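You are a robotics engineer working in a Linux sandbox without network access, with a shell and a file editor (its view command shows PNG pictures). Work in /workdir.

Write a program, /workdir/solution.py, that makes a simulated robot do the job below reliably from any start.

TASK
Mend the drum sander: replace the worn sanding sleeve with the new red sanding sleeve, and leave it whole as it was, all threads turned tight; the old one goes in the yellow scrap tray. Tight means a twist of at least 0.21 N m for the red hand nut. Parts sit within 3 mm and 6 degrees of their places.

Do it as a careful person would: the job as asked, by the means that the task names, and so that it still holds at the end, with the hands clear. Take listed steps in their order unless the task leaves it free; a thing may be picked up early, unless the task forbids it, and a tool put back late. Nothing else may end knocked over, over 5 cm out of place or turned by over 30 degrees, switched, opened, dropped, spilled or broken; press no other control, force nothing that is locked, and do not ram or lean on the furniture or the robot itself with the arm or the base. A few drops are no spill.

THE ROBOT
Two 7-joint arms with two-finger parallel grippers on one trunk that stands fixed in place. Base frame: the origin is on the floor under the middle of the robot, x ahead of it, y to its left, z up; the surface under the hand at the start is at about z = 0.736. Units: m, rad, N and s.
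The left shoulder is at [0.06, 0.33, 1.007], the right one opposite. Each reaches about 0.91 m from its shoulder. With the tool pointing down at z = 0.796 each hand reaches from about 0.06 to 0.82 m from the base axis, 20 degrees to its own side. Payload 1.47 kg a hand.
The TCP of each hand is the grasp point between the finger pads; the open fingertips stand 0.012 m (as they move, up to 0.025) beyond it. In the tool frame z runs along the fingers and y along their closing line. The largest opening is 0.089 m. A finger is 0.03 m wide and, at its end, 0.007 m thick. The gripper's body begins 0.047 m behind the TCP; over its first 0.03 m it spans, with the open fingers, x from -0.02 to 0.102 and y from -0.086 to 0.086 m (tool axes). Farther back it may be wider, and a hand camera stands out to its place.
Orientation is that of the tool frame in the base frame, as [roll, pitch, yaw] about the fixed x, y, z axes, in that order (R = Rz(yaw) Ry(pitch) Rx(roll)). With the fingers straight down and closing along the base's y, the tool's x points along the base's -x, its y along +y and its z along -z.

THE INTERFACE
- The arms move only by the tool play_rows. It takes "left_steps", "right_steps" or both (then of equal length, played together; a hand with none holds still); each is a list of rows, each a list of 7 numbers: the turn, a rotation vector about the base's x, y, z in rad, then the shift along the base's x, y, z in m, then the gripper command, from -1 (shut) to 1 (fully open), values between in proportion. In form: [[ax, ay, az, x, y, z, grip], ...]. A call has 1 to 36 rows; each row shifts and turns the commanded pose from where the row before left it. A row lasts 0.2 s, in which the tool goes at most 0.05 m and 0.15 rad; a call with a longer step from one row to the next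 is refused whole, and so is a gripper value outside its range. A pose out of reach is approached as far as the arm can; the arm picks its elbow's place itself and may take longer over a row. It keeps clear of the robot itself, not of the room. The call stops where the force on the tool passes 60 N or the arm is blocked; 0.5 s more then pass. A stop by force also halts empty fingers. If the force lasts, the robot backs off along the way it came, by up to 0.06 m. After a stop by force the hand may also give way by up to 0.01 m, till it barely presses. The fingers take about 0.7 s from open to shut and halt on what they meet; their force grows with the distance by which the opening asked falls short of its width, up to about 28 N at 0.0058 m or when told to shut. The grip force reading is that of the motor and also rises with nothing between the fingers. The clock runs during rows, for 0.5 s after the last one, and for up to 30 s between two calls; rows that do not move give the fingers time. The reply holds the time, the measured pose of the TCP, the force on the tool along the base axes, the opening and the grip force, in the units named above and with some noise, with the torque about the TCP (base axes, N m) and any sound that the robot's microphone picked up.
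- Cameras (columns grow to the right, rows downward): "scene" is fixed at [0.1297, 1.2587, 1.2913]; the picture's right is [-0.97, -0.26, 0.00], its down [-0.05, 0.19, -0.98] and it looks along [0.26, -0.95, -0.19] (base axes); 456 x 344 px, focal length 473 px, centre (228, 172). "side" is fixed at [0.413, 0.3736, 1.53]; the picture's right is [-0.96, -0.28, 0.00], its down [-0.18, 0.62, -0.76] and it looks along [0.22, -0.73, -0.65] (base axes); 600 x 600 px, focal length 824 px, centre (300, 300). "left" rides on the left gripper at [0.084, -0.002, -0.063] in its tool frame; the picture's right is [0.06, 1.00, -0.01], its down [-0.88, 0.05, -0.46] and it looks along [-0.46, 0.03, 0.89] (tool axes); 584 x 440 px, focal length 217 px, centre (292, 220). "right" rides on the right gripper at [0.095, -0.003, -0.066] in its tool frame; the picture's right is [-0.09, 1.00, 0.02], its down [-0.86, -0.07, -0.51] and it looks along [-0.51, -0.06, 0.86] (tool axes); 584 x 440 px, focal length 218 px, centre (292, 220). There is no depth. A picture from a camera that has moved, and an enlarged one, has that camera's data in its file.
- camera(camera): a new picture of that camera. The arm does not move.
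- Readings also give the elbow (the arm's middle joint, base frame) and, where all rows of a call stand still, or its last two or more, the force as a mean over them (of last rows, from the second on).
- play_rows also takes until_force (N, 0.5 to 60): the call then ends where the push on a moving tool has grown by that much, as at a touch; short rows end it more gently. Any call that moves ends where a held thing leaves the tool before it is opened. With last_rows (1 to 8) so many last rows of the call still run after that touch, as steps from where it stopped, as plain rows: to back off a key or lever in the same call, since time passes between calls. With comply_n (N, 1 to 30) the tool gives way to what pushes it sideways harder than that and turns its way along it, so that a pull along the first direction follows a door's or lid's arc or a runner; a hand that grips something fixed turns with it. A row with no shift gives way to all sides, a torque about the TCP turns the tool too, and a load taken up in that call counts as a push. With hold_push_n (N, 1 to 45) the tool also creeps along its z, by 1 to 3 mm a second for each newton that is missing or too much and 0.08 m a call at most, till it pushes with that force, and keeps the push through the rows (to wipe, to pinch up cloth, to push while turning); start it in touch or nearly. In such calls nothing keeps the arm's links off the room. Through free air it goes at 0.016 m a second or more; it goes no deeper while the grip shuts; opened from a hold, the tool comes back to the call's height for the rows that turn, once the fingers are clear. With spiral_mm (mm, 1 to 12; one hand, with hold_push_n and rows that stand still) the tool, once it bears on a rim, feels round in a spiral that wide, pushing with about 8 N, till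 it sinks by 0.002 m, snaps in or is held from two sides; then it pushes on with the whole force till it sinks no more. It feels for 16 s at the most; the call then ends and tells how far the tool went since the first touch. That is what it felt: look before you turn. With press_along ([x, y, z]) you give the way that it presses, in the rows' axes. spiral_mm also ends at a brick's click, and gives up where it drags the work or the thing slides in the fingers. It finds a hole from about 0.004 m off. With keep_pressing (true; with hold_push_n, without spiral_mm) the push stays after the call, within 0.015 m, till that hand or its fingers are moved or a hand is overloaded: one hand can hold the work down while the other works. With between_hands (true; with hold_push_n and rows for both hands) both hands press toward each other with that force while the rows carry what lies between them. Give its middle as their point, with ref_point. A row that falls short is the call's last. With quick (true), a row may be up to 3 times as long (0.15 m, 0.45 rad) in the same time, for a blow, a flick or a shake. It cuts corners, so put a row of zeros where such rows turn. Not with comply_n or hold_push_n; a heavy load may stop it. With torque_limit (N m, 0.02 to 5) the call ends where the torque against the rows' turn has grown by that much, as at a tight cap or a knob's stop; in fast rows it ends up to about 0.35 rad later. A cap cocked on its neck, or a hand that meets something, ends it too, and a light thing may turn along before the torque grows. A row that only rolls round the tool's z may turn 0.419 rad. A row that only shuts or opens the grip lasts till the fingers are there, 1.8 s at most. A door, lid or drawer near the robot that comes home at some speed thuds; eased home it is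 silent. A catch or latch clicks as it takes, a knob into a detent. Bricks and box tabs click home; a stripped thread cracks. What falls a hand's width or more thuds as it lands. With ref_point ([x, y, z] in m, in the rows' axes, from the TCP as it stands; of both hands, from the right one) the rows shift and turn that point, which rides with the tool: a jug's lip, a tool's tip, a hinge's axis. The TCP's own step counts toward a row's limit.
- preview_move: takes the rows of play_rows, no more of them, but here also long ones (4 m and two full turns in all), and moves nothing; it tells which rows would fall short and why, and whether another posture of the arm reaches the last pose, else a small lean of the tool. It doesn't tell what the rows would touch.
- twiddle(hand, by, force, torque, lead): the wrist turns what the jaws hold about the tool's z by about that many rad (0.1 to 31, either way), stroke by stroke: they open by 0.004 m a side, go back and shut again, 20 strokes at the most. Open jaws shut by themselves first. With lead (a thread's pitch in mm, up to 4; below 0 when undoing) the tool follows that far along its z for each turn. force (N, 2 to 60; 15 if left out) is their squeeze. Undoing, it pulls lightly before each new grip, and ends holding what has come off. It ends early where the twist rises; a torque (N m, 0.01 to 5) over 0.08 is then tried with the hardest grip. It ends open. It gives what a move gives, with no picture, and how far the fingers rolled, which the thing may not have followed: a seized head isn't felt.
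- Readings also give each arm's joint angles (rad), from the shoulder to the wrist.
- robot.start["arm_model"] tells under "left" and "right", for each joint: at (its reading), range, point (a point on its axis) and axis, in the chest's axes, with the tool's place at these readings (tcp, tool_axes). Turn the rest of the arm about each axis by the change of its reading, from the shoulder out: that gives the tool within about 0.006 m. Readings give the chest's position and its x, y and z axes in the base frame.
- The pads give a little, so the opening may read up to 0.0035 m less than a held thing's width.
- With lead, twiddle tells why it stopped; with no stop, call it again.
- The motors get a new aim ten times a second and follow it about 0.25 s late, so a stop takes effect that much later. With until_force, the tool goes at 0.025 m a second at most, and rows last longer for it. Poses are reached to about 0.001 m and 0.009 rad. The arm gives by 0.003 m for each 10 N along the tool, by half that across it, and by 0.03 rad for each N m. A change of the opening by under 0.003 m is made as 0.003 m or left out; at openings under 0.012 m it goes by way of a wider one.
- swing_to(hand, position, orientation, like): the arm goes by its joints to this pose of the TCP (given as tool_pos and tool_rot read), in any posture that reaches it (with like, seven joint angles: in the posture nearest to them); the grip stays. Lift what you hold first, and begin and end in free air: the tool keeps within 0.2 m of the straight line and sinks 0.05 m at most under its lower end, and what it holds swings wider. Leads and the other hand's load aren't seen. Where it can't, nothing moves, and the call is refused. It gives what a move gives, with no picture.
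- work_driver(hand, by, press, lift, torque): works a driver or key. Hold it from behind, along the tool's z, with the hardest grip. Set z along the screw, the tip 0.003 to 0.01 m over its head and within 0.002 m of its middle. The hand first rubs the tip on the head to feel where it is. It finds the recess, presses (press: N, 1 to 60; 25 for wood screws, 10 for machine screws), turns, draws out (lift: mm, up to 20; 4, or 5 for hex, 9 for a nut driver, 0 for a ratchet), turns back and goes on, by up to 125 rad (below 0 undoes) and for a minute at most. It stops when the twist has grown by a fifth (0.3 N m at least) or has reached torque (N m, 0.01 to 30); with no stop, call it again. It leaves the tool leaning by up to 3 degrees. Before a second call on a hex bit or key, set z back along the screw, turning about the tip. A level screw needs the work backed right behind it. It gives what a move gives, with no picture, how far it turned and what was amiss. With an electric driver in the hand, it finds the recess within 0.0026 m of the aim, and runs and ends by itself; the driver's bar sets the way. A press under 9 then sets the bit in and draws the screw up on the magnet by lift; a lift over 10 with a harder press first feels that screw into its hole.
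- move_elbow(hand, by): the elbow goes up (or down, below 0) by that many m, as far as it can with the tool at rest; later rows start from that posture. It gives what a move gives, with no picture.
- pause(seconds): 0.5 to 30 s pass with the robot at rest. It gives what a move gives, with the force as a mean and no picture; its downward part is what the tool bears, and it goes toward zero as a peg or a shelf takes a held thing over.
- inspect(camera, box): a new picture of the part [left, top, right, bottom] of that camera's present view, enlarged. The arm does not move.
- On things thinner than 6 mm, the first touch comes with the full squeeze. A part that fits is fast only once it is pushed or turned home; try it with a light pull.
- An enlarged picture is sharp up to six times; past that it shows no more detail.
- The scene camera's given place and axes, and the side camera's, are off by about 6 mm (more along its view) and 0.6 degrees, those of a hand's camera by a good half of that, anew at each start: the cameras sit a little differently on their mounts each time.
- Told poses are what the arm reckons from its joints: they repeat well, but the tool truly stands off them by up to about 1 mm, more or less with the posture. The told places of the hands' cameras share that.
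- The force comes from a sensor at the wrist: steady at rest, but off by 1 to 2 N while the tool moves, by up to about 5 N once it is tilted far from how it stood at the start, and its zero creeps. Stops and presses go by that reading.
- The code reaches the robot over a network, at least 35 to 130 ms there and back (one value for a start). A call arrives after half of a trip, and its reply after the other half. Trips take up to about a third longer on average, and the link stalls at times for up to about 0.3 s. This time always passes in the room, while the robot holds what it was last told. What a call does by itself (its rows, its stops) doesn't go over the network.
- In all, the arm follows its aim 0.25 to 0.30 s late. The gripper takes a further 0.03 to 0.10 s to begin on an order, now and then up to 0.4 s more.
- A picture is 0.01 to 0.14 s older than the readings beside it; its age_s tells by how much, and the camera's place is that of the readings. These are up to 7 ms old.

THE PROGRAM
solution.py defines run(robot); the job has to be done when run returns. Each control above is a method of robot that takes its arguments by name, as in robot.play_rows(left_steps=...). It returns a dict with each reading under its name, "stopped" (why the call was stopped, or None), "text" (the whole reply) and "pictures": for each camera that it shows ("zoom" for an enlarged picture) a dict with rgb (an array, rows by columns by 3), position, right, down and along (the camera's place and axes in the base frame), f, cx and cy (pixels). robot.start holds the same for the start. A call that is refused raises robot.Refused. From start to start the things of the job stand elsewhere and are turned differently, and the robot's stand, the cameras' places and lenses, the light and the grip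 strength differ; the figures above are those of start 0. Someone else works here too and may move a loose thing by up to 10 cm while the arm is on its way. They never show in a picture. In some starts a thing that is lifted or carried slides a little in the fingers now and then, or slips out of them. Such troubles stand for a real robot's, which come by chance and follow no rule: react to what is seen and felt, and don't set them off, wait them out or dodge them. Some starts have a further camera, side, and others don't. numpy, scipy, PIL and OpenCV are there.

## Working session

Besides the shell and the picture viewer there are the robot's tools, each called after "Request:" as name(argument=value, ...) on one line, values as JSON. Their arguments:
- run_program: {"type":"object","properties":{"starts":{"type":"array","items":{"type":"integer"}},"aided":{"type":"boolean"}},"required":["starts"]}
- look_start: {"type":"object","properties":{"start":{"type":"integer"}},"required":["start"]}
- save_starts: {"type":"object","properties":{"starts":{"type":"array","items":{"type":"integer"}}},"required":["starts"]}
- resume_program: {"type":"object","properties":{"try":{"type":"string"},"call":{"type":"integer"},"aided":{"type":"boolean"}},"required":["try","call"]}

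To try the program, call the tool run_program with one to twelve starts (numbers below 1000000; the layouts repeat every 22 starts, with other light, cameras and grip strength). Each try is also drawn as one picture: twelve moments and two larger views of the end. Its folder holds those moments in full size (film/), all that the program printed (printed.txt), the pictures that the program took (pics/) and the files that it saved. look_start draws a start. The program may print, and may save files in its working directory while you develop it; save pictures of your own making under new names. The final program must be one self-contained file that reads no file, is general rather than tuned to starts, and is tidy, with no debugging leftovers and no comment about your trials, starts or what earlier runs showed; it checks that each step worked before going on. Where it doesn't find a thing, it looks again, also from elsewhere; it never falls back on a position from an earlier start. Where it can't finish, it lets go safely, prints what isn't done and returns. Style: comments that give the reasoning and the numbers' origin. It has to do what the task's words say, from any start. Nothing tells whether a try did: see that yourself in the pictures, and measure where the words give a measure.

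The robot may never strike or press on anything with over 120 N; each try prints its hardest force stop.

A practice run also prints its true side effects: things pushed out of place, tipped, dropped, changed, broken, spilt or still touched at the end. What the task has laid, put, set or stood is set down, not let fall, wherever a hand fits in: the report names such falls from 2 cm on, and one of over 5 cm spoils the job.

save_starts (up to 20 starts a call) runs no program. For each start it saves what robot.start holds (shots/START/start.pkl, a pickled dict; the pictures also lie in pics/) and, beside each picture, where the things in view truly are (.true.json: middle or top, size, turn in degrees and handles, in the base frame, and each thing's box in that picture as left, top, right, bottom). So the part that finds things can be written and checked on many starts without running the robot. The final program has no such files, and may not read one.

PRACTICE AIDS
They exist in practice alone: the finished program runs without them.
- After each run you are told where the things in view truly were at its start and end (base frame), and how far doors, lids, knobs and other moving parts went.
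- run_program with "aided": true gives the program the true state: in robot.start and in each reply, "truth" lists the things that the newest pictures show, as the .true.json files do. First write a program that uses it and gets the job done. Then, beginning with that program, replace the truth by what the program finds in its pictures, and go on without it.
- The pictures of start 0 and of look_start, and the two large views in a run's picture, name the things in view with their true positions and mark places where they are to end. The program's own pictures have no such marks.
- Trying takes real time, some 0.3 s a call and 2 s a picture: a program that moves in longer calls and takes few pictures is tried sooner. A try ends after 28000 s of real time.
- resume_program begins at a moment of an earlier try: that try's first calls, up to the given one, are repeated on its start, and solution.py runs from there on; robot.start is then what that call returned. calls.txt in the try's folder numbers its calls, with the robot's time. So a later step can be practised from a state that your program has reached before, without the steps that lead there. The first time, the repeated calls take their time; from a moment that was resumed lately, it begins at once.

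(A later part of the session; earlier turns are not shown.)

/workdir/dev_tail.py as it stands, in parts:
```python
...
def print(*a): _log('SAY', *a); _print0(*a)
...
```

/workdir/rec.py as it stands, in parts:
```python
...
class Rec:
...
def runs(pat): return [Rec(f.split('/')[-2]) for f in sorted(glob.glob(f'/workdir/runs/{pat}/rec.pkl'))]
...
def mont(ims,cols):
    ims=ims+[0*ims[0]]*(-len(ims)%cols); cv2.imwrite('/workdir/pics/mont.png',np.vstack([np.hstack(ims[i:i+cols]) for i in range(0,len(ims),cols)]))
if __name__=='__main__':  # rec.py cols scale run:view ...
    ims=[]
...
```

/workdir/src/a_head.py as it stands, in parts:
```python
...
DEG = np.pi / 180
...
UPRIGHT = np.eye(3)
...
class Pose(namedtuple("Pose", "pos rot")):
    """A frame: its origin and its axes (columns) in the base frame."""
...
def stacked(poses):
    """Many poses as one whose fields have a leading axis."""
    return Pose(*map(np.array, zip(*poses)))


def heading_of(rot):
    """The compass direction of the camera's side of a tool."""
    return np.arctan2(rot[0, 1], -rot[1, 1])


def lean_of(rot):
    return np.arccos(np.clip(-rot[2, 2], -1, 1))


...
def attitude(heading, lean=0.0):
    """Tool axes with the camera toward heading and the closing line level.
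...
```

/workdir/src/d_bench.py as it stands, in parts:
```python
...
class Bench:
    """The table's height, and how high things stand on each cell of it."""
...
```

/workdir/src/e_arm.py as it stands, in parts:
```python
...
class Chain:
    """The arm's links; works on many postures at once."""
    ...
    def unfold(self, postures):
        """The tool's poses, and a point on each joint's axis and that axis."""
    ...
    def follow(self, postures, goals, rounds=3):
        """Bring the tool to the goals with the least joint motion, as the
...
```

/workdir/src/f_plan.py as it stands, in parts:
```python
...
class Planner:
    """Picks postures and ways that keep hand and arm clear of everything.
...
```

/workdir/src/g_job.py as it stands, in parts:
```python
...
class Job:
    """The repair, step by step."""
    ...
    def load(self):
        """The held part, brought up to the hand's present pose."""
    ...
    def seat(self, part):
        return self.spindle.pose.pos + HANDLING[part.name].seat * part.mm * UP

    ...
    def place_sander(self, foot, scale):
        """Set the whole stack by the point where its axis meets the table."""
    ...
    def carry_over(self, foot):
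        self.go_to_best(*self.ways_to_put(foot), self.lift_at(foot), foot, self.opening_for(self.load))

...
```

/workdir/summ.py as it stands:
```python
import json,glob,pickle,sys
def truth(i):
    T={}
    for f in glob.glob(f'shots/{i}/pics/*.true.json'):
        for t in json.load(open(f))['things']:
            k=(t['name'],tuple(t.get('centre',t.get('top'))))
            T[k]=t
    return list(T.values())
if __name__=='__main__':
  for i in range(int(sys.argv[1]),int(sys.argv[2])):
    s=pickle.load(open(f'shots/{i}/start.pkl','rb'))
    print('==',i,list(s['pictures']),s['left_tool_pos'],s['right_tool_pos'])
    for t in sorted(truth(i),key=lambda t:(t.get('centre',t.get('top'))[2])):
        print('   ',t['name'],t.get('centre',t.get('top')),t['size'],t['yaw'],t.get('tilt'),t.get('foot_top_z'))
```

View /workdir/pics/mont.png

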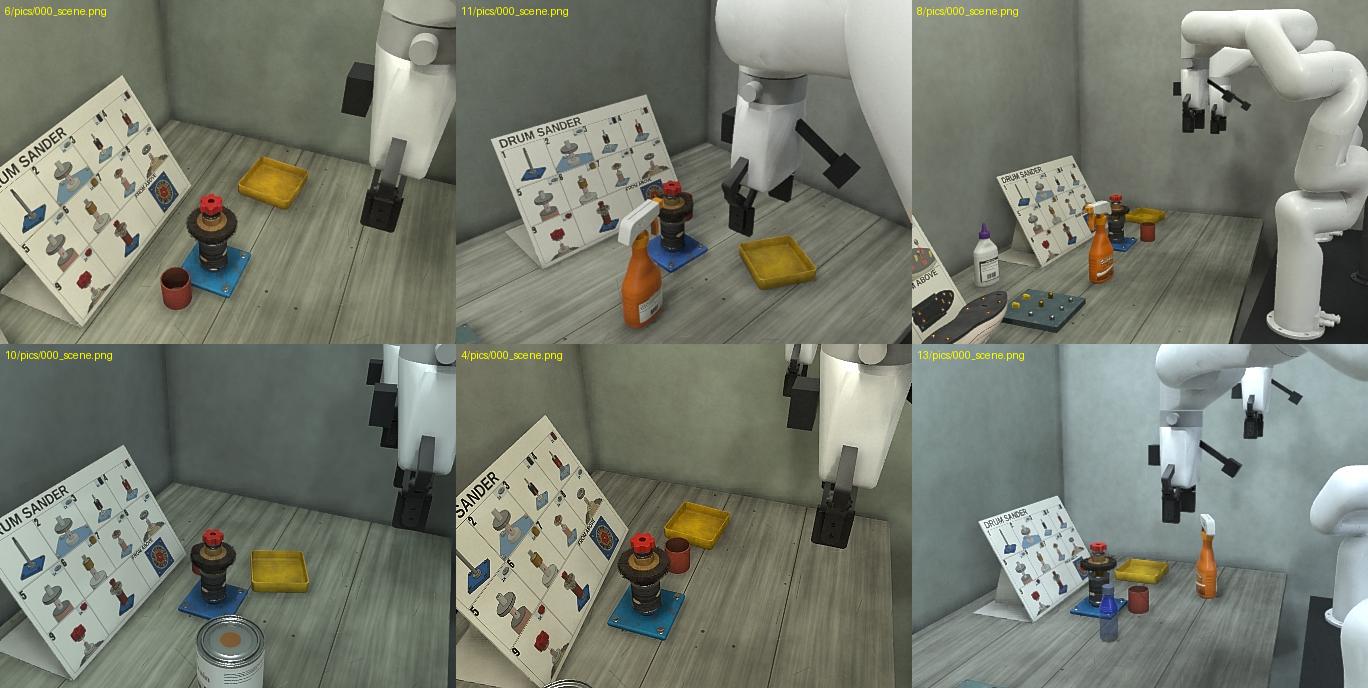

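```bash
cd /workdir && cat > t_wall.py <<'E'
from rec import *
from summ import truth
import re
np.set_printoptions(precision=3,suppress=True,linewidth=200)
px={6:[(171,120),(370,157)],10:[(176,137),(400,183)],4:[(137,126),(432,177)],11:[(250,142),(455,195)]}
for s in (4,5,6,7,8,9,10,11,12):
    d=pickle.load(open(f'shots/{s}/start.pkl','rb')); T=truth(s)
    z=[t for t in T if 'red sanding' in t['name']]; z=z[0]['foot_top_z'][0] if z and z[0].get('foot_top_z') else .74
    print('==',s,[(t['name'],t.get('centre',t.get('top')),t['yaw']) for t in T if 'leaf' in t['name'].lower() or 'instr' in t['name'].lower() or 'card' in t['name']])
    if s in px:
        p=d['pictures']['scene']; P=[]
        for u,v in px[s]:
            r=np.array(p['along'])+np.array(p['right'])*(u-p['cx'])/p['f']+np.array(p['down'])*(v-p['cy'])/p['f']; P.append(p['position']+r*(z-p['position'][2])/r[2])
        k=(P[0][1]-P[1][1])/(P[0][0]-P[1][0]); print('  wall',P,'slope deg %.1f'%np.degrees(np.arctan(k)),'y at x=0: %.3f'%(P[1][1]-k*P[1][0]))
    l=[l for l in open(f'runs/013_start{s}/log.txt') if 'leant' in l][0]
    pos=np.array(re.search(r' p \[(.*?)\]',l).group(1).split(),float)/1000; h,le=map(float,re.search(r' h(-?\d+) l(\d+)',l).groups()); q=np.array(re.search(r' q \[(.*?)\]',l).group(1).split(),float)
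    c=Chain(d,'right'); q0=np.array(d['right_joint angles'])
    def res(x):
        t,pts,ax=c.unfold(np.array([[x[0],x[1],q[0]+x[3],x[2],q[1]+x[4],q[2]+x[5],q[3]+x[6]]])); return np.r_[(t.pos[0]-pos)*100,(heading_of(t.rot[0])-h*DEG)*10,(lean_of(t.rot[0])-le*DEG)*10,x[3:]]
    x=optimize.least_squares(res,[.3,-.4,2,0,0,0,0]).x; Q=np.array([[x[0],x[1],q[0]+x[3],x[2],q[1]+x[4],q[2]+x[5],q[3]+x[6]],q0])
    t,pts,ax=c.unfold(Q)
    for i in (0,1): print('  ',['hit','start'][i],Q[i],'elbow',pts[i,3],'axis',ax[i,3],'wrist',pts[i,5])
E
python3 t_wall.py; python3 summ.py 6 7
```

```text
== 4 []
  wall [array([ 1.051, -0.554,  0.738]), array([ 0.237, -0.567,  0.738])] slope deg 0.9 y at x=0: -0.571
   hit [ 0.88  -0.523 -0.402  2.3   -0.565  0.921  0.731] elbow [ 0.009 -0.423  1.285] axis [-0.493  0.848  0.195] wrist [ 0.312 -0.246  1.278]
   start [-1.114 -0.187  0.775  1.824  0.133  1.454  2.779] elbow [ 0.085 -0.298  1.302] axis [ 0.338  0.932 -0.13 ] wrist [ 0.415 -0.412  1.338]
== 5 []
   hit [ 0.862 -0.493 -0.393  2.281 -0.506  0.883  0.714] elbow [ 0.013 -0.416  1.288] axis [-0.482  0.857  0.181] wrist [ 0.318 -0.243  1.279]
   start [ 0.799 -0.483 -0.401  2.086 -0.183  1.506 -2.69 ] elbow [ 0.01  -0.411  1.289] axis [-0.419  0.89   0.181] wrist [ 0.328 -0.273  1.343]
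== 6 []
  wall [array([ 0.994, -0.474,  0.746]), array([ 0.436, -0.524,  0.746])] slope deg 5.1 y at x=0: -0.562
   hit [ 0.524 -0.467 -0.001  2.133 -0.081  1.407 -2.084] elbow [-0.013 -0.373  1.292] axis [-0.499  0.866  0.001] wrist [ 0.288 -0.199  1.337]
   start [ 0.496 -0.461  0.014  2.108  0.005  1.496 -2.634] elbow [-0.013 -0.369  1.293] axis [-0.487  0.873 -0.006] wrist [ 0.29  -0.2    1.344]
== 7 []
   hit [ 0.843 -0.614 -0.409  2.352 -0.581  0.925  0.697] elbow [-0.011 -0.441  1.274] axis [-0.469  0.853  0.229] wrist [ 0.298 -0.273  1.279]
   start [ 1.171 -0.576 -0.44   1.845 -0.243  1.82  -2.407] elbow [ 0.034 -0.449  1.279] axis [-0.694  0.681  0.232] wrist [ 0.279 -0.253  1.436]
== 8 []
   hit [ 0.599 -0.443 -0.21   2.082 -0.2    1.408 -1.924] elbow [ 0.001 -0.383  1.294] axis [-0.396  0.914  0.089] wrist [ 0.321 -0.249  1.345]
   start [ 0.475 -0.45  -0.169  2.042 -0.073  1.545 -2.815] elbow [-0.008 -0.375  1.293] axis [-0.316  0.946  0.073] wrist [ 0.32  -0.27   1.361]
== 9 []
   hit [ 0.777 -0.678 -0.386  2.44  -0.59   0.881  0.643] elbow [-0.03  -0.446  1.266] axis [-0.44   0.866  0.236] wrist [ 0.283 -0.287  1.264]
   start [ 1.052 -0.593 -0.386  1.969 -0.213  1.726 -2.449] elbow [ 0.016 -0.447  1.277] axis [-0.65  0.73  0.21] wrist [ 0.278 -0.251  1.405]
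== 10 []
  wall [array([ 1.002, -0.633,  0.74 ]), array([ 0.326, -0.554,  0.74 ])] slope deg -6.7 y at x=0: -0.516
   hit [ 0.607 -0.433 -0.207  2.116 -0.2    1.402 -2.015] elbow [ 0.003 -0.382  1.295] axis [-0.405  0.91   0.086] wrist [ 0.324 -0.243  1.33 ]
   start [ 0.471 -0.456 -0.166  2.107 -0.073  1.485 -2.813] elbow [-0.01  -0.375  1.293] axis [-0.315  0.946  0.073] wrist [ 0.321 -0.268  1.341]
== 11 []
  wall [array([ 0.974, -0.644,  0.748]), array([ 0.351, -0.708,  0.748])] slope deg 5.9 y at x=0: -0.744
   hit [ 0.497 -0.462 -0.105  1.998 -0.358  1.32   1.633] elbow [-0.011 -0.375  1.293] axis [-0.392  0.919  0.047] wrist [ 0.303 -0.246  1.381]
   start [-1.279 -0.592  0.813  1.71   0.433  1.838  2.705] elbow [ 0.058 -0.191  1.27 ] axis [ 0.485  0.775 -0.405] wrist [ 0.354 -0.294  1.429]
== 12 []
   hit [ 0.782 -0.608 -0.389  2.355 -0.49   0.878  0.64 ] elbow [-0.016 -0.434  1.275] axis [-0.431  0.876  0.217] wrist [ 0.299 -0.28   1.279]
   start [ 0.632 -0.686 -0.168  2.059 -0.108  1.759 -2.66 ] elbow [-0.052 -0.423  1.266] axis [-0.478  0.872  0.106] wrist [ 0.237 -0.281  1.407]
== 6 ['scene', 'right', 'left', 'side'] [0.3678, 0.1352, 1.1725] [0.3561, -0.1629, 1.0972]
    yellow scrap tray [0.621, -0.307, 0.75] [0.12, 0.12] -96.0 None None
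    steel flange [0.646, -0.023, 0.771] [0.057, 0.057, 0.008] -90.0 0 [0.767, 0.775]
    red sanding sleeve [0.678, 0.069, 0.775] [0.054, 0.054, 0.058] -142.0 0 [0.746, 0.804]
    worn sanding sleeve [0.646, -0.023, 0.804] [0.054, 0.054, 0.058] -90.0 0 [0.775, 0.833]
    steel flange [0.646, -0.023, 0.838] [0.057, 0.057, 0.008] -90.0 0 [0.834, 0.842]
    small brush wheel [0.646, -0.023, 0.878] [0.096, 0.096, 0.033] -90.0 0 [0.861, 0.894]
    thick washer [0.646, -0.023, 0.897] [0.033, 0.033, 0.005] -90.0 0 [0.894, 0.899]
    red hand nut [0.646, -0.023, 0.914] [0.043, 0.039, 0.021] 173.0 0 [0.903, 0.924]
```

```bash
cd /workdir
grep -n "SAY\|EXC" runs/013_start2/log.txt runs/013_start3/log.txt; tail -32 runs/013_start2/log.txt | cut -c1-250 | head -24
```

```text
runs/013_start2/log.txt:80:SAY hand nut: it slipped out of the fingers; trying again
runs/013_start2/log.txt:88:SAY hand nut: there is no free way for the hand; trying again
runs/013_start2/log.txt:91:SAY hand nut: there is no free way for the hand; trying again
runs/013_start2/log.txt:107:SAY EXC Trouble('the hand nut could not be moved')
runs/013_start3/log.txt:112:SAY washer: it slipped out of the fingers; trying again
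runs/013_start3/log.txt:239:SAY new sleeve: it found no way there; nothing moved; trying again
runs/013_start3/log.txt:243:SAY new sleeve: it found no way there; nothing moved; trying again
runs/013_start3/log.txt:246:SAY new sleeve: it found no way there; nothing moved; trying again
runs/013_start3/log.txt:262:SAY EXC Trouble('the new sleeve could not be moved')
FIT transfer>park>measure_load hand nut v20 m0.60 [ 688.  -252.   923.6] tilt [ 1.3 -1.2] s0.910 ERR [-0.  -0.   1.6] true tilt 0 size [0.041, 0.037, 0.021]
  #91 t170 carry_over>go_to_best>travel>go  p [ 608.5 -261.1 1103. ] h137 l0 F [ 0.5  0.4 -0.4] Mz -0.010 w37.5 g28 q [ 0.8 -0.3  1.6 -2.1] ey-0.36
  #92 t173 carry_over>go_to_best>travel>swing dq 0.20 p [ 543.5 -287.3 1099.3] h-29 l2 F [-0.1  0.7  0.5] Mz -0.020 w0.0 g22 q [0.2 0.  1.5 0.6] ey-0.33 heard: thud stopped (right hand): the held thing left the tool; the commanded pose is now the mea
SAY hand nut: it slipped out of the fingers; trying again
  #94 t174 transfer>feel until_for=10 p [ 543.6 -287.2 1099.1] h-29 l2 F [ 0.5  0.1 -0.3] Mz -0.010 w0.0 g23 q [0.2 0.  1.5 0.6] ey-0.33
  #95 t176 transfer>take>set_fingers  p [ 543.5 -287.2 1099.1] h-29 l2 F [ 0.3  0.2 -0.1] Mz -0.010 w54.1 g0 q [0.2 0.  1.5 0.6] ey-0.33
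  #96 t178 approach_part>go_to_best>travel>swing dq 0.03 p [ 543.3 -287.   862.3] h60 l0 F [0.4 0.1 0.6] Mz -0.010 w54.1 g0 q [ 0.  -0.   0.8 -1. ] ey-0.32
  #97 t179 approach_part>go_to_best>travel>go  p [ 542.7 -287.   850.9] h60 l0 F [ 0.4 -0.1  0.3] Mz -0.010 w54.1 g0 q [ 0.  -0.   0.8 -1. ] ey-0.32
MERIT 27 of 35
FIT transfer>take>confirm hand nut v22 m0.09 [ 559.5 -298.7  752.4] tilt [0. 0.] s0.910 ERR [-47.5 -28.7   2.4] true tilt 176 size [0.041, 0.037, 0.021]
FIT transfer>take>seek>confirm hand nut v24 m0.60 [ 602.3 -268.1  752. ] tilt [0. 0.] s0.910 ERR [-4.7  1.9  2. ] true tilt 176 size [0.041, 0.037, 0.021]
SAY hand nut: there is no free way for the hand; trying again
  #101 t194 transfer>feel until_for=10 p [ 543.1 -286.5  952.8] h60 l0 F [ 0.4  0.1 -0.4] Mz -0.020 w54.1 g0 q [ 0.   0.   1.1 -1. ] ey-0.32
  #102 t195 transfer>take>set_fingers  p [ 543.  -286.5  952.4] h60 l0 F [ 0.3  0.  -0.4] Mz -0.020 w54.1 g0 q [ 0.   0.   1.1 -1. ] ey-0.32
SAY hand nut: there is no free way for the hand; trying again
  #103 t196 transfer>feel until_for=10 p [ 543.  -286.5  952.4] h60 l0 F [ 0.4 -0.2 -0.2] Mz -0.020 w54.1 g0 q [ 0.   0.   1.1 -1. ] ey-0.32
Traceback (most recent call last):
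  File "solution.py", line 1587, in run
    try: _run0(_Proxy(robot))
         ~~~~~^^^^^^^^^^^^^^^
  File "solution.py", line 1530, in run
    Job(robot).mend()
    ~~~~~~~~~~~~~~~^^
  File "solution.py", line 1521, in mend
```

```bash
cd /workdir && n=$(grep -n "SAY" runs/013_start3/log.txt | head -1 | cut -d: -f1); sed -n "$((n-8)),$((n+24))p" runs/013_start3/log.txt | sed -E 's/ q \[.*ey-?[0-9.]+//' | cut -c1-230; echo ...; grep -n -B8 "SAY new sl" runs/013_start3/log.txt | cut -c1-250 | head -30
```

```text
  #114 t229 transfer>take>come_down_on>go  p [ 707.2 -283.4  924.4] h4 l0 F [-0.1 -0.5  0.1] Mz 0.010 w19.6 g0
  #115 t230 transfer>take>come_down_on>set_fingers  p [ 707.2 -283.4  924.4] h4 l0 F [-0.2 -0.4  0.2] Mz 0.000 w45.6 g0
  #116 t231 take>come_down_on>settle>go  p [ 706.6 -283.9  917.2] h4 l0 F [ 0.2 -0.4  0. ] Mz 0.010 w45.6 g0
  #117 t232 transfer>take>grasp>set_fingers  p [ 706.6 -283.9  917.1] h4 l0 F [ 0.1 -0.2 -0.2] Mz 0.010 w30.8 g28
  #118 t235 transfer>take>rise>feel until_for=10 p [ 706.6 -283.5  948.5] h4 l0 F [-0.1 -0.5 -0.2] Mz 0.000 w30.8 g28
FIT transfer>park>measure_load washer v22 m0.63 [ 704.5 -283.9  923.7] tilt [ 1.7 -0.4] s0.908 ERR [-2.5 -0.9 -1.3] true tilt 0 size [0.032, 0.032, 0.005]
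  #120 t238 carry_over>go_to_best>travel>go  p [ 592.  -291.7 1192. ] h4 l0 F [-0.2 -0.4 -0.2] Mz 0.000 w30.8 g28
  #121 t240 carry_over>go_to_best>travel>swing dq 0.01 p [ 550.7 -119.1 1193. ] h23 l2 F [-0.1 -0.3  0.1] Mz 0.000 w0.0 g22 heard: thud stopped (right hand): the held thing left the tool; the commanded pose is now the measured one
SAY washer: it slipped out of the fingers; trying again
  #123 t241 transfer>feel until_for=10 p [ 550.8 -119.5 1193. ] h23 l2 F [ 0.1 -0.6  0.2] Mz 0.010 w0.0 g22
  #124 t242 transfer>take>set_fingers  p [ 550.9 -119.5 1193. ] h23 l2 F [ 0.  -0.5  0. ] Mz 0.020 w45.2 g0
  #125 t243 approach_part>go_to_best>travel>swing dq 0.01 p [ 549.4 -119.8 1153.5] h23 l0 F [ 0.  -0.4  0. ] Mz 0.010 w45.2 g0
  #126 t246 approach_part>go_to_best>travel>go  p [ 548.9 -119.5  857.8] h23 l0 F [-0.1 -0.4  0.1] Mz 0.000 w45.2 g0
MERIT 35 of 35
FIT transfer>take>confirm washer v24 m0.09 [ 550.  -120.9  754.7] tilt [0. 0.] s0.908 ERR [-20.   39.1   2.7] true tilt 180 size [0.032, 0.032, 0.005]
FIT transfer>take>seek>confirm washer v26 m0.85 [ 570.5 -160.4  754.3] tilt [0. 0.] s0.908 ERR [ 0.5 -0.4  2.3] true tilt 180 size [0.032, 0.032, 0.005]
  #130 t248 approach_part>go_to_best>travel>go  p [ 549.7 -119.4  872.8] h23 l0 F [-0.1 -0.2 -0.3] Mz 0.000 w45.2 g0
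  #131 t250 approach_part>go_to_best>travel>swing dq 0.01 p [ 570.9 -160.5  872.8] h63 l0 F [-0.1 -0.2 -0.1] Mz 0.010 w45.2 g0
  #132 t251 approach_part>go_to_best>travel>go  p [ 570.9 -160.6  857.9] h63 l0 F [-0.3 -0.5  0. ] Mz 0.000 w45.2 g0
MERIT 35 of 35
FIT transfer>take>confirm washer v27 m0.85 [ 570.7 -160.4  754.3] tilt [0. 0.] s0.908 ERR [ 0.7 -0.4  2.3] true tilt 180 size [0.032, 0.032, 0.005]
  #134 t252 transfer>take>settle>go  p [ 570.9 -160.6  858.1] h63 l0 F [-0.2 -0.2  0. ] Mz 0.010 w45.2 g0
  #135 t258 take>come_down_on>touch>feel until_for=4.0 p [ 571.3 -160.7  773.1] h63 l0 F [-0.4 -0.3  0.5] Mz 0.010 w44.8 g0 stopped in row 23 (right hand): the force on the tool changed by as much as was asked; the commanded pose 
  #136 t259 take>come_down_on>touch>feel until_for=4.0 p [ 571.5 -160.8  773.1] h63 l0 F [-0.6 -0.3  0.7] Mz 0.000 w44.8 g0 stopped in row 2 (right hand): the force on the tool changed by as much as was asked; the commanded pose n
TOUCHERR -2.2
  #137 t260 take>come_down_on>settle>go  p [ 570.8 -159.6  775.4] h63 l0 F [-0.1 -0.4 -0.2] Mz 0.010 w45.2 g0
  #138 t261 take>come_down_on>settle>go  p [ 571.3 -160.9  775. ] h63 l0 F [-0.2 -0.5 -0.2] Mz 0.010 w45.2 g0
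  #139 t263 transfer>take>grasp>set_fingers  p [ 571.3 -160.9  775. ] h63 l0 F [-0.2 -0.3  0. ] Mz 0.010 w31.2 g28
  #140 t268 transfer>take>rise>feel until_for=10 p [ 571.  -160.8  854.5] h63 l0 F [-0.1 -0.3 -0.6] Mz 0.000 w31.2 g28
FIT transfer>park>measure_load washer v28 m0.63 [ 570.2 -162.1  830.7] tilt [ 0.1 -0.1] s0.908 ERR [-0.8 -1.1 -0.3] true tilt 180 size [0.032, 0.032, 0.005]
  #142 t269 carry_over>go_to_best>travel>go  p [ 570.5 -161.2  871.7] h63 l0 F [ 0.  -0.3 -0.3] Mz 0.000 w31.2 g28
  #143 t271 carry_over>go_to_best>travel>swing dq 0.03 p [ 551.8 -119.1  872.1] h23 l0 F [ 0.  -0.3 -0.2] Mz 0.010 w31.2 g28
  #144 t272 carry_over>go_to_best>travel>go  p [ 551.6 -120.1  858.8] h23 l0 F [-0.2 -0.3 -0.2] Mz 0.010 w31.2 g28
...
231-  #229 t453 transfer>take>settle>go  p [ 587.2 -254.1  893.6] h-7 l49 F [-1.1  0.8 -0.7] Mz -0.100 w64.3 g0 q [-0.9  0.5 -0.4  0.1] ey-0.23
232-  #230 t454 transfer>take>settle>go  p [ 588.4 -252.6  893.8] h-7 l49 F [-1.2  0.9 -0.8] Mz -0.120 w64.3 g0 q [-0.9  0.5 -0.4  0.1] ey-0.23
233-  #231 t455 transfer>take>settle>go  p [ 587.1 -252.9  893.8] h-7 l49 F [-1.   0.9 -0.6] Mz -0.120 w64.3 g0 q [-0.9  0.5 -0.4  0.1] ey-0.23
234-  #232 t456 transfer>take>settle>go  p [ 587.2 -252.9  893.8] h-7 l49 F [-1.2  0.9 -0.6] Mz -0.120 w64.3 g0 q [-0.9  0.5 -0.4  0.1] ey-0.23
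235-  #233 t461 transfer>take>come_down_on>feel until_for=4.0 p [ 587.4 -253.2  812.3] h-7 l49 F [-1.1  0.9 -0.5] Mz -0.120 w64.3 g0 q [-0.6  0.2 -0.6  0.3] ey-0.20
236-  #234 t463 transfer>take>grasp>set_fingers  p [ 587.3 -253.3  812.4] h-7 l49 F [-0.8  1.1 -0.5] Mz -0.150 w50.4 g10 q [-0.6  0.2 -0.6  0.3] ey-0.20
237-  #235 t468 transfer>take>rise>feel until_for=10 p [ 587.8 -253.2  895.6] h-7 l49 F [-1.2  0.8 -1. ] Mz -0.100 w50.4 g10 q [-0.9  0.5 -0.4  0. ] ey-0.23
238-FIT transfer>mount>measure_load new sleeve v39 m0.94 [ 595.  -254.3  860.3] tilt [-0.2  0. ] s0.908 ERR [-0.  -0.3  0.3] true tilt 0 size [0.051, 0.051, 0.055]
239:SAY new sleeve: it found no way there; nothing moved; trying again
240-  #237 t473 transfer>feel until_for=10 p [ 587.5 -253.4  962.2] h-7 l49 F [-1.1  0.9 -0.9] Mz -0.120 w50.4 g11 q [-1.5  0.9 -0.2 -0.3] ey-0.23
241-FIT transfer>mount>measure_load new sleeve v40 m0.93 [ 594.8 -254.2  927.1] tilt [-0.2  0. ] s0.908 ERR [-0.2 -0.2  0.1] true tilt 0 size [0.051, 0.051, 0.055]
242-  #239 t474 carry_over>go_to_best>travel>go  p [ 587.2 -253.5 1032.1] h-7 l49 F [-0.9  0.7 -0.9] Mz -0.100 w50.4 g10 q [-1.9  0.8  0.1 -0.3] ey-0.19
243:SAY new sleeve: it found no way there; nothing moved; trying again
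244-  #240 t475 transfer>feel until_for=10 p [ 587.2 -253.7 1031.6] h-7 l49 F [-1.   0.8 -0.9] Mz -0.120 w50.4 g10 q [-1.9  0.8  0.1 -0.3] ey-0.19
245-FIT transfer>mount>measure_load new sleeve v41 m0.92 [ 594.4 -254.7  996.5] tilt [-0.2  0. ] s0.908 ERR [-0.6 -0.7 -0.5] true tilt 0 size [0.051, 0.051, 0.055]
246:SAY new sleeve: it found no way there; nothing moved; trying again
```

```bash
cd /workdir
cat > t_bench.py <<'E'
from rec import *
def show(h,bare,txt='',marks=()):
    im=cv2.applyColorMap((np.clip(h,0,30)*8).astype(np.uint8),cv2.COLORMAP_TURBO); im[(h<=1)]=(60,60,60); im[bare&(h<=1)]=(170,170,170); im[h>30]=0
    im=cv2.resize(im,None,fx=4,fy=4,interpolation=0)
    for m in marks: cv2.circle(im,tuple(int(x) for x in ((m[:2]-Bench.CORNER)/Bench.CELL*4+2)[::-1]),4,(255,255,255),1)
    im=im[::-1,::-1][40:-40,60:].copy(); cv2.putText(im,txt,(3,14),0,.5,(255,255,255)); return im
if __name__=='__main__':
    mont([show(r.d['heights'],r.d['bare'],r.run,[p[0] for p in r.d['parts'].values()]+[r.d['tray']]*(r.d['tray'] is not None)) for r in runs(sys.argv[2]) if 'heights' in r.d],int(sys.argv[1]))
E
python3 t_bench.py 3 '013_*'
```

```text
(no output)
```

View /workdir/pics/mont.png

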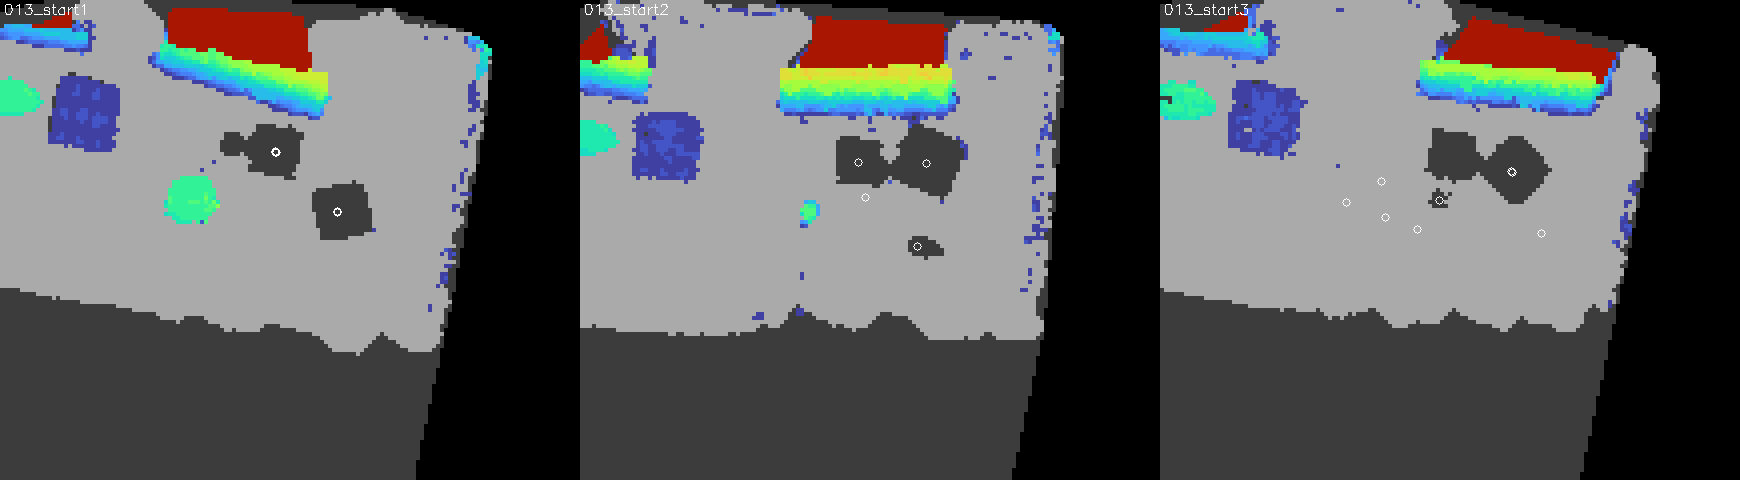

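```bash
cd /workdir && cat > t_mock.py <<'E'
from rec import *
np.set_printoptions(precision=2,suppress=True,linewidth=200)
class Rb: 
    class Refused(Exception): pass
def mock(run):
    r=Rec(run); rb=Rb(); rb.start=pickle.load(open(f'shots/{r.start%22}/start.pkl','rb')); j=Job(rb)
    b=Bench.__new__(Bench); b.heights,b.bare,b.table,b._distance=r.d['heights'],r.d['bare'],r.d['table'],None
    j.bench=b; j.planner=Planner(j.arm,j.camera,b); j.tray=r.d['tray']
    f=[f for f in r.fits if 'measure_sander' in f['where']][0]
    j.place_sander(np.r_[f['pose'][0][:2],b.table],r.d['scale'])
    for n,p in r.d['parts'].items(): j.parts[n].pose=Pose(*p)
    return j,r
def setq(j,q):
    t=j.arm.chain.unfold(np.array([q]))[0]; j.arm.joints=np.array(q); j.arm.tool=j.arm.aim=Pose(t.pos[0],t.rot[0])
if __name__=='__main__':
    j,r=mock('013_start3'); c=j.arm.chain
    for pos,q in (([.5878,-.2532,.8956],[-.9,.5,-.4,0]),([.5872,-.2535,1.0321],[-1.9,.8,.1,-.3])):
        Q,ok=c.follow(np.array([[-q[0],.4,q[0],1.9,*q[1:]]]),stacked([Pose(np.array(pos),attitude(-7*DEG,49*DEG))]),20); setq(j,Q[0]); print(Q,ok)
        j.arm.opening=.05; j.hold=j.parts['new sleeve'],j.arm.tool; j.parts['new sleeve'].pose=Pose(j.arm.tool.pos+[.007,-.001,-.0625],UPRIGHT)
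        j.arm.go=lambda g:print('go',g.pos)
        def sw(g,p):
            print('swing',g.pos,p); print(c.unfold(np.linspace(j.arm.joints,p,6))[0].pos.T)
        j.arm.swing=sw
        j.carry_over(j.seat(j.parts['new sleeve']))
E
python3 t_mock.py; python3 - <<'E'
import pickle,numpy as np
d=pickle.load(open('/workdir/shots/0/start.pkl','rb')); m=d['arm_model']['right']; print(m['range'])
E
```

```text
[[ 1.18  0.28 -0.85  2.55  0.54 -0.4  -0.02]] [ True]
go [ 0.51 -0.26  0.95]
swing [ 0.7  -0.28  0.99] [ 0.07  0.2  -0.    2.17  0.   -0.08  0.  ]
[[ 0.59  0.61  0.63  0.66  0.68  0.7 ]
 [-0.25 -0.25 -0.25 -0.25 -0.26 -0.28]
 [ 0.9   0.9   0.91  0.93  0.95  0.99]]
go [ 0.7  -0.28  0.99]
[[ 2.13  0.53 -1.9   2.41  0.87  0.16 -0.3 ]] [ True]
swing [ 0.62 -0.29  1.03] [ 0.08 -0.12 -0.    2.41 -0.   -0.    0.  ]
[[ 0.59  0.59  0.59  0.6   0.61  0.62]
 [-0.25 -0.28 -0.29 -0.29 -0.29 -0.29]
 [ 1.03  0.94  0.89  0.89  0.95  1.03]]
go [ 0.7  -0.28  0.99]
[[-3.05433, 3.05433], [-2.02458, 2.05949], [-3.05433, 3.05433], [-0.05236, 3.15905], [-3.05433, 3.05433], [-1.65806, 3.10669], [-3.05433, 3.05433]]
```

```bash
cd /workdir && for s in 1 3; do grep -h "FIT\|TOUCHERR\|END" runs/013_start$s/log.txt | sed -E 's/FIT ([a-z_]+>)*([a-z_]+>[a-z_]+) /\2 /; s/ size.*//; s/ v[0-9]+ / /; s/(m0\.[0-9]+) \[[^]]*\]/\1/; s/  +/ /g; s/true tilt/tt/' | head -52; done
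```

```text
survey>find_sander hand nut m0.69 tilt [0. 0.] s0.950 ERR [-0. -0.9 -1.9] tt 0
survey>find_new_sleeve new sleeve m0.83 tilt [0. 0.] s0.950 ERR [ 0.3 -1.1 -0.7] tt 0
FIT measure_sander hand nut m0.74 tilt [0. 0.] s0.982 ERR [ 0.1 -0.8 -2. ] tt 0
FIT measure_sander brush wheel m0.82 tilt [0. 0.] s0.980 ERR [ 0. -0.8 -0.8] tt 0
park>measure_load hand nut m0.64 tilt [ 0.5 -1.1] s0.981 ERR [ 0.3 -0.9 -1.9] tt 0
set_down>confirm hand nut m0.89 tilt [-0. 0.] s0.981 ERR [-0.4 -0.9 -1.3] tt 0
TOUCHERR 0.7
park>measure_load washer m0.60 tilt [0.1 0.2] s0.981 ERR [-0.6 -1.4 -2.3] tt 0
set_down>confirm washer m0.84 tilt [0. 0.] s0.981 ERR [-0.6 -1.6 -0.6] tt 0
park>measure_load brush wheel m0.75 tilt [-1.1 0. ] s0.981 ERR [ 0.4 -1.5 -1.7] tt 0
set_down>confirm brush wheel m0.80 tilt [-0. 0.] s0.981 ERR [-0.3 -0.9 -1.4] tt 0
park>measure_load spacer m0.77 tilt [-0.9 -0.2] s0.981 ERR [-0.5 -1.9 -2.3] tt 0
set_down>confirm spacer m0.96 tilt [-0. -0.] s0.981 ERR [ 1.2 -1.1 -1.2] tt 0
park>measure_load flange m0.95 tilt [0.2 0.1] s0.981 ERR [ 0.2 -1.3 -2.6] tt 0
set_down>confirm flange m0.95 tilt [-0. 0.] s0.981 ERR [ 0.7 -1.5 -2.2] tt 0
scrap>measure_load worn sleeve m0.92 tilt [-0. -0.1] s0.981 ERR [-0.1 -1.2 -2.2] tt 0
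set_down>confirm worn sleeve m0.96 tilt [-0. -0.] s0.981 ERR [-0.3 -0.8 -0.8] tt 0
take>confirm new sleeve m0.98 tilt [0. 0.] s0.981 ERR [ 0.5 -1.1 -0.4] tt 0
mount>measure_load new sleeve m0.95 tilt [-0. -0.] s0.981 ERR [ 0.3 -1.2 -1.4] tt 0
line_up>measure_load new sleeve m0.94 tilt [-0. 0.] s0.981 ERR [ 0.7 -1.2 -1.1] tt 0
mount>line_up drum m0.94 tilt [0. 0.] s0.981 ERR [ 0.2 -1. -0.8] tt 0
mount>confirm new sleeve m0.65 tilt [0. 0.] s0.981 ERR [ 1. -1.5 -1.2] tt 0
take>confirm flange m0.96 tilt [-0. 0.] s0.981 ERR [ 0.4 -1.6 -2.6] tt 0
TOUCHERR 2.0
mount>measure_load flange m0.89 tilt [1.3 0.1] s0.981 ERR [ 0.1 -1.1 -2.5] tt 0
line_up>measure_load flange m0.94 tilt [1.3 0.1] s0.981 ERR [ 0.2 -1.6 -2.8] tt 0
mount>confirm flange m0.94 tilt [-0. -0.] s0.981 ERR [-0. -1.3 -1.9] tt 0
take>confirm spacer m0.96 tilt [-0. -0.] s0.981 ERR [ 1.1 -1. -1.4] tt 0
mount>measure_load spacer m0.81 tilt [-0.9 -0.1] s0.981 ERR [ 0.1 -1.9 -2.2] tt 0
line_up>measure_load spacer m0.80 tilt [-1.1 0.3] s0.981 ERR [-0.1 -1. -2.3] tt 0
mount>confirm spacer m0.85 tilt [0. 0.] s0.981 ERR [ 0.7 -1.6 -1.2] tt 0
take>confirm brush wheel m0.80 tilt [-0. 0.] s0.981 ERR [-0.3 -1.1 -1.4] tt 0
mount>measure_load brush wheel m0.73 tilt [-0.8 0.2] s0.981 ERR [-0.5 -1.4 -1.7] tt 0
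line_up>measure_load brush wheel m0.74 tilt [-0.7 0.1] s0.981 ERR [ 0.3 -1.2 -1.7] tt 0
mount>confirm brush wheel m0.75 tilt [-0. -0.] s0.981 ERR [ 0.2 -1.3 -1. ] tt 0
take>confirm washer m0.81 tilt [0. 0.] s0.981 ERR [-0.5 -1.6 -0.7] tt 0
TOUCHERR 0.1
mount>measure_load washer m0.74 tilt [0.8 0.1] s0.981 ERR [-1.4 -0.8 -2.6] tt 0
line_up>measure_load washer m0.59 tilt [0.2 0.5] s0.981 ERR [-1. -1.2 -3.3] tt 0
mount>confirm washer m0.78 tilt [0. 0.] s0.981 ERR [ 0.9 -1. -1.2] tt 0
take>confirm hand nut m0.88 tilt [-0. 0.] s0.981 ERR [-0.4 -1.2 -1.5] tt 0
screw_on>measure_load hand nut m0.67 tilt [-1.3 0.1] s0.981 ERR [ 0. -1.4 -1.7] tt 0
line_up>measure_load hand nut m0.67 tilt [-1.6 0.1] s0.981 ERR [ 0.1 -1. -2.1] tt 0
END calls 369 pics 55 sim 672.0 real 578 cpu 35 cam [ 88.3 2.7 -68.5] [0.9 3.5 1.7 4.1 0.9 4. ]
survey>find_sander hand nut m0.55 tilt [0. 0.] s0.950 ERR [-0.5 -0.6 -0.8] tt 0
survey>find_new_sleeve new sleeve m0.82 tilt [0. 0.] s0.950 ERR [-0.4 -1.5 -2.2] tt 0
FIT measure_sander hand nut m0.73 tilt [0. 0.] s0.908 ERR [-0.3 -0.2 1.2] tt 0
FIT measure_sander brush wheel m0.83 tilt [0. 0.] s0.908 ERR [-0.3 -0.3 1.4] tt 0
park>measure_load hand nut m0.56 tilt [ 0.9 -1. ] s0.908 ERR [ 0.3 -0.7 0.6] tt 0
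set_down>confirm hand nut m0.85 tilt [-0. -0.] s0.908 ERR [ 0.3 -0.2 1.5] tt 0
TOUCHERR -1.2
park>measure_load washer m0.63 tilt [ 1.7 -0.4] s0.908 ERR [-2.5 -0.9 -1.3] tt 0
take>confirm washer m0.09 tilt [0. 0.] s0.908 ERR [-20. 39.1 2.7] tt 180
seek>confirm washer m0.85 tilt [0. 0.] s0.908 ERR [ 0.5 -0.4 2.3] tt 180
take>confirm washer m0.85 tilt [0. 0.] s0.908 ERR [ 0.7 -0.4 2.3] tt 180
TOUCHERR -2.2
park>measure_load washer m0.63 tilt [ 0.1 -0.1] s0.908 ERR [-0.8 -1.1 -0.3] tt 180
set_down>confirm washer m0.88 tilt [ 0. -0.] s0.908 ERR [ 1.1 -0.2 2.3] tt 180
park>measure_load brush wheel m0.74 tilt [-1.4 0.2] s0.908 ERR [ 0.3 -0.3 1.4] tt 0
set_down>confirm brush wheel m0.86 tilt [-0. -0.] s0.908 ERR [ 0.4 -0.5 2.4] tt 0
park>measure_load spacer m0.77 tilt [-0.4 -0.6] s0.908 ERR [-1. -0.5 0.2] tt 0
set_down>confirm spacer m0.92 tilt [-0. -0.] s0.908 ERR [ 0.8 -1. 1.9] tt 0
park>measure_load flange m0.93 tilt [ 1.2 -0.4] s0.908 ERR [-0.3 -0.4 -1. ] tt 0
set_down>confirm flange m0.94 tilt [ 0. -0.] s0.908 ERR [-0.2 -0.5 1.5] tt 0
scrap>measure_load worn sleeve m0.90 tilt [-0.2 -0. ] s0.908 ERR [-0.4 -0.9 0.3] tt 0
set_down>confirm worn sleeve m0.95 tilt [-0. 0.] s0.908 ERR [-0.7 -1.1 1. ] tt 0
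take>confirm new sleeve m0.98 tilt [0. 0.] s0.908 ERR [-0.3 -1. -0.3] tt 0
mount>measure_load new sleeve m0.94 tilt [-0.2 0. ] s0.908 ERR [-0. -0.3 0.3] tt 0
mount>measure_load new sleeve m0.93 tilt [-0.2 0. ] s0.908 ERR [-0.2 -0.2 0.1] tt 0
mount>measure_load new sleeve m0.92 tilt [-0.2 0. ] s0.908 ERR [-0.6 -0.7 -0.5] tt 0
END calls 242 pics 42 sim 476.7 real 396 cpu 34 cam [ 90.6 -0.6 -66.9] [ 0.2 -1.2 -5.7 -1.3 1.7 -0.7]
```

```bash
cd /workdir && python3 rec.py 3 0.8 013_start2:20,21,24 013_start1:19,-1 013_start3:23; awk '/def screw_on/,/def mend/' runs/011_start0/solution.py | head -70
```

```text
    def screw_on(self, nut):
        arm, seat = self.arm, self.seat(nut)
        lean, first, last = self.stroke_range()
        self.measure_load()
        self.carry_over(seat)
        self.line_up()
        arm.feel(-0.02)
        self.bear_down(5)
        if self.load.pose.pos[2] > self.spindle_top - 0.002:
            self.bear_down(6, spiral_mm=3)
        push = dict(hold_push_n=4, press_along=[0, 0, -1])
        for _ in range(60):
            angle = first - heading_of(arm.tool.rot)
            rise = PITCH * angle / (2 * np.pi)
            near = self.load.pose.pos[2] + rise < seat[2] + 0.001
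            if self.swing(angle, rise, 0.05 if near else 0.14, torque_limit=0.08, **push):
                break
            self.load
            self.regrip_nut(self.across_flats(last + DEG, np.floor), lean)
        self.load
        self.regrip_nut(self.across_flats(last + DEG, np.floor), lean)
        for _ in range(TEST_STEPS):
            self.swing(-0.04, step=0.02)
            arm.rest()
            if abs(arm.moment[2]) > TEST_TORQUE:
                break
        self.release()

    # ---- the whole

    def mend(self):
```

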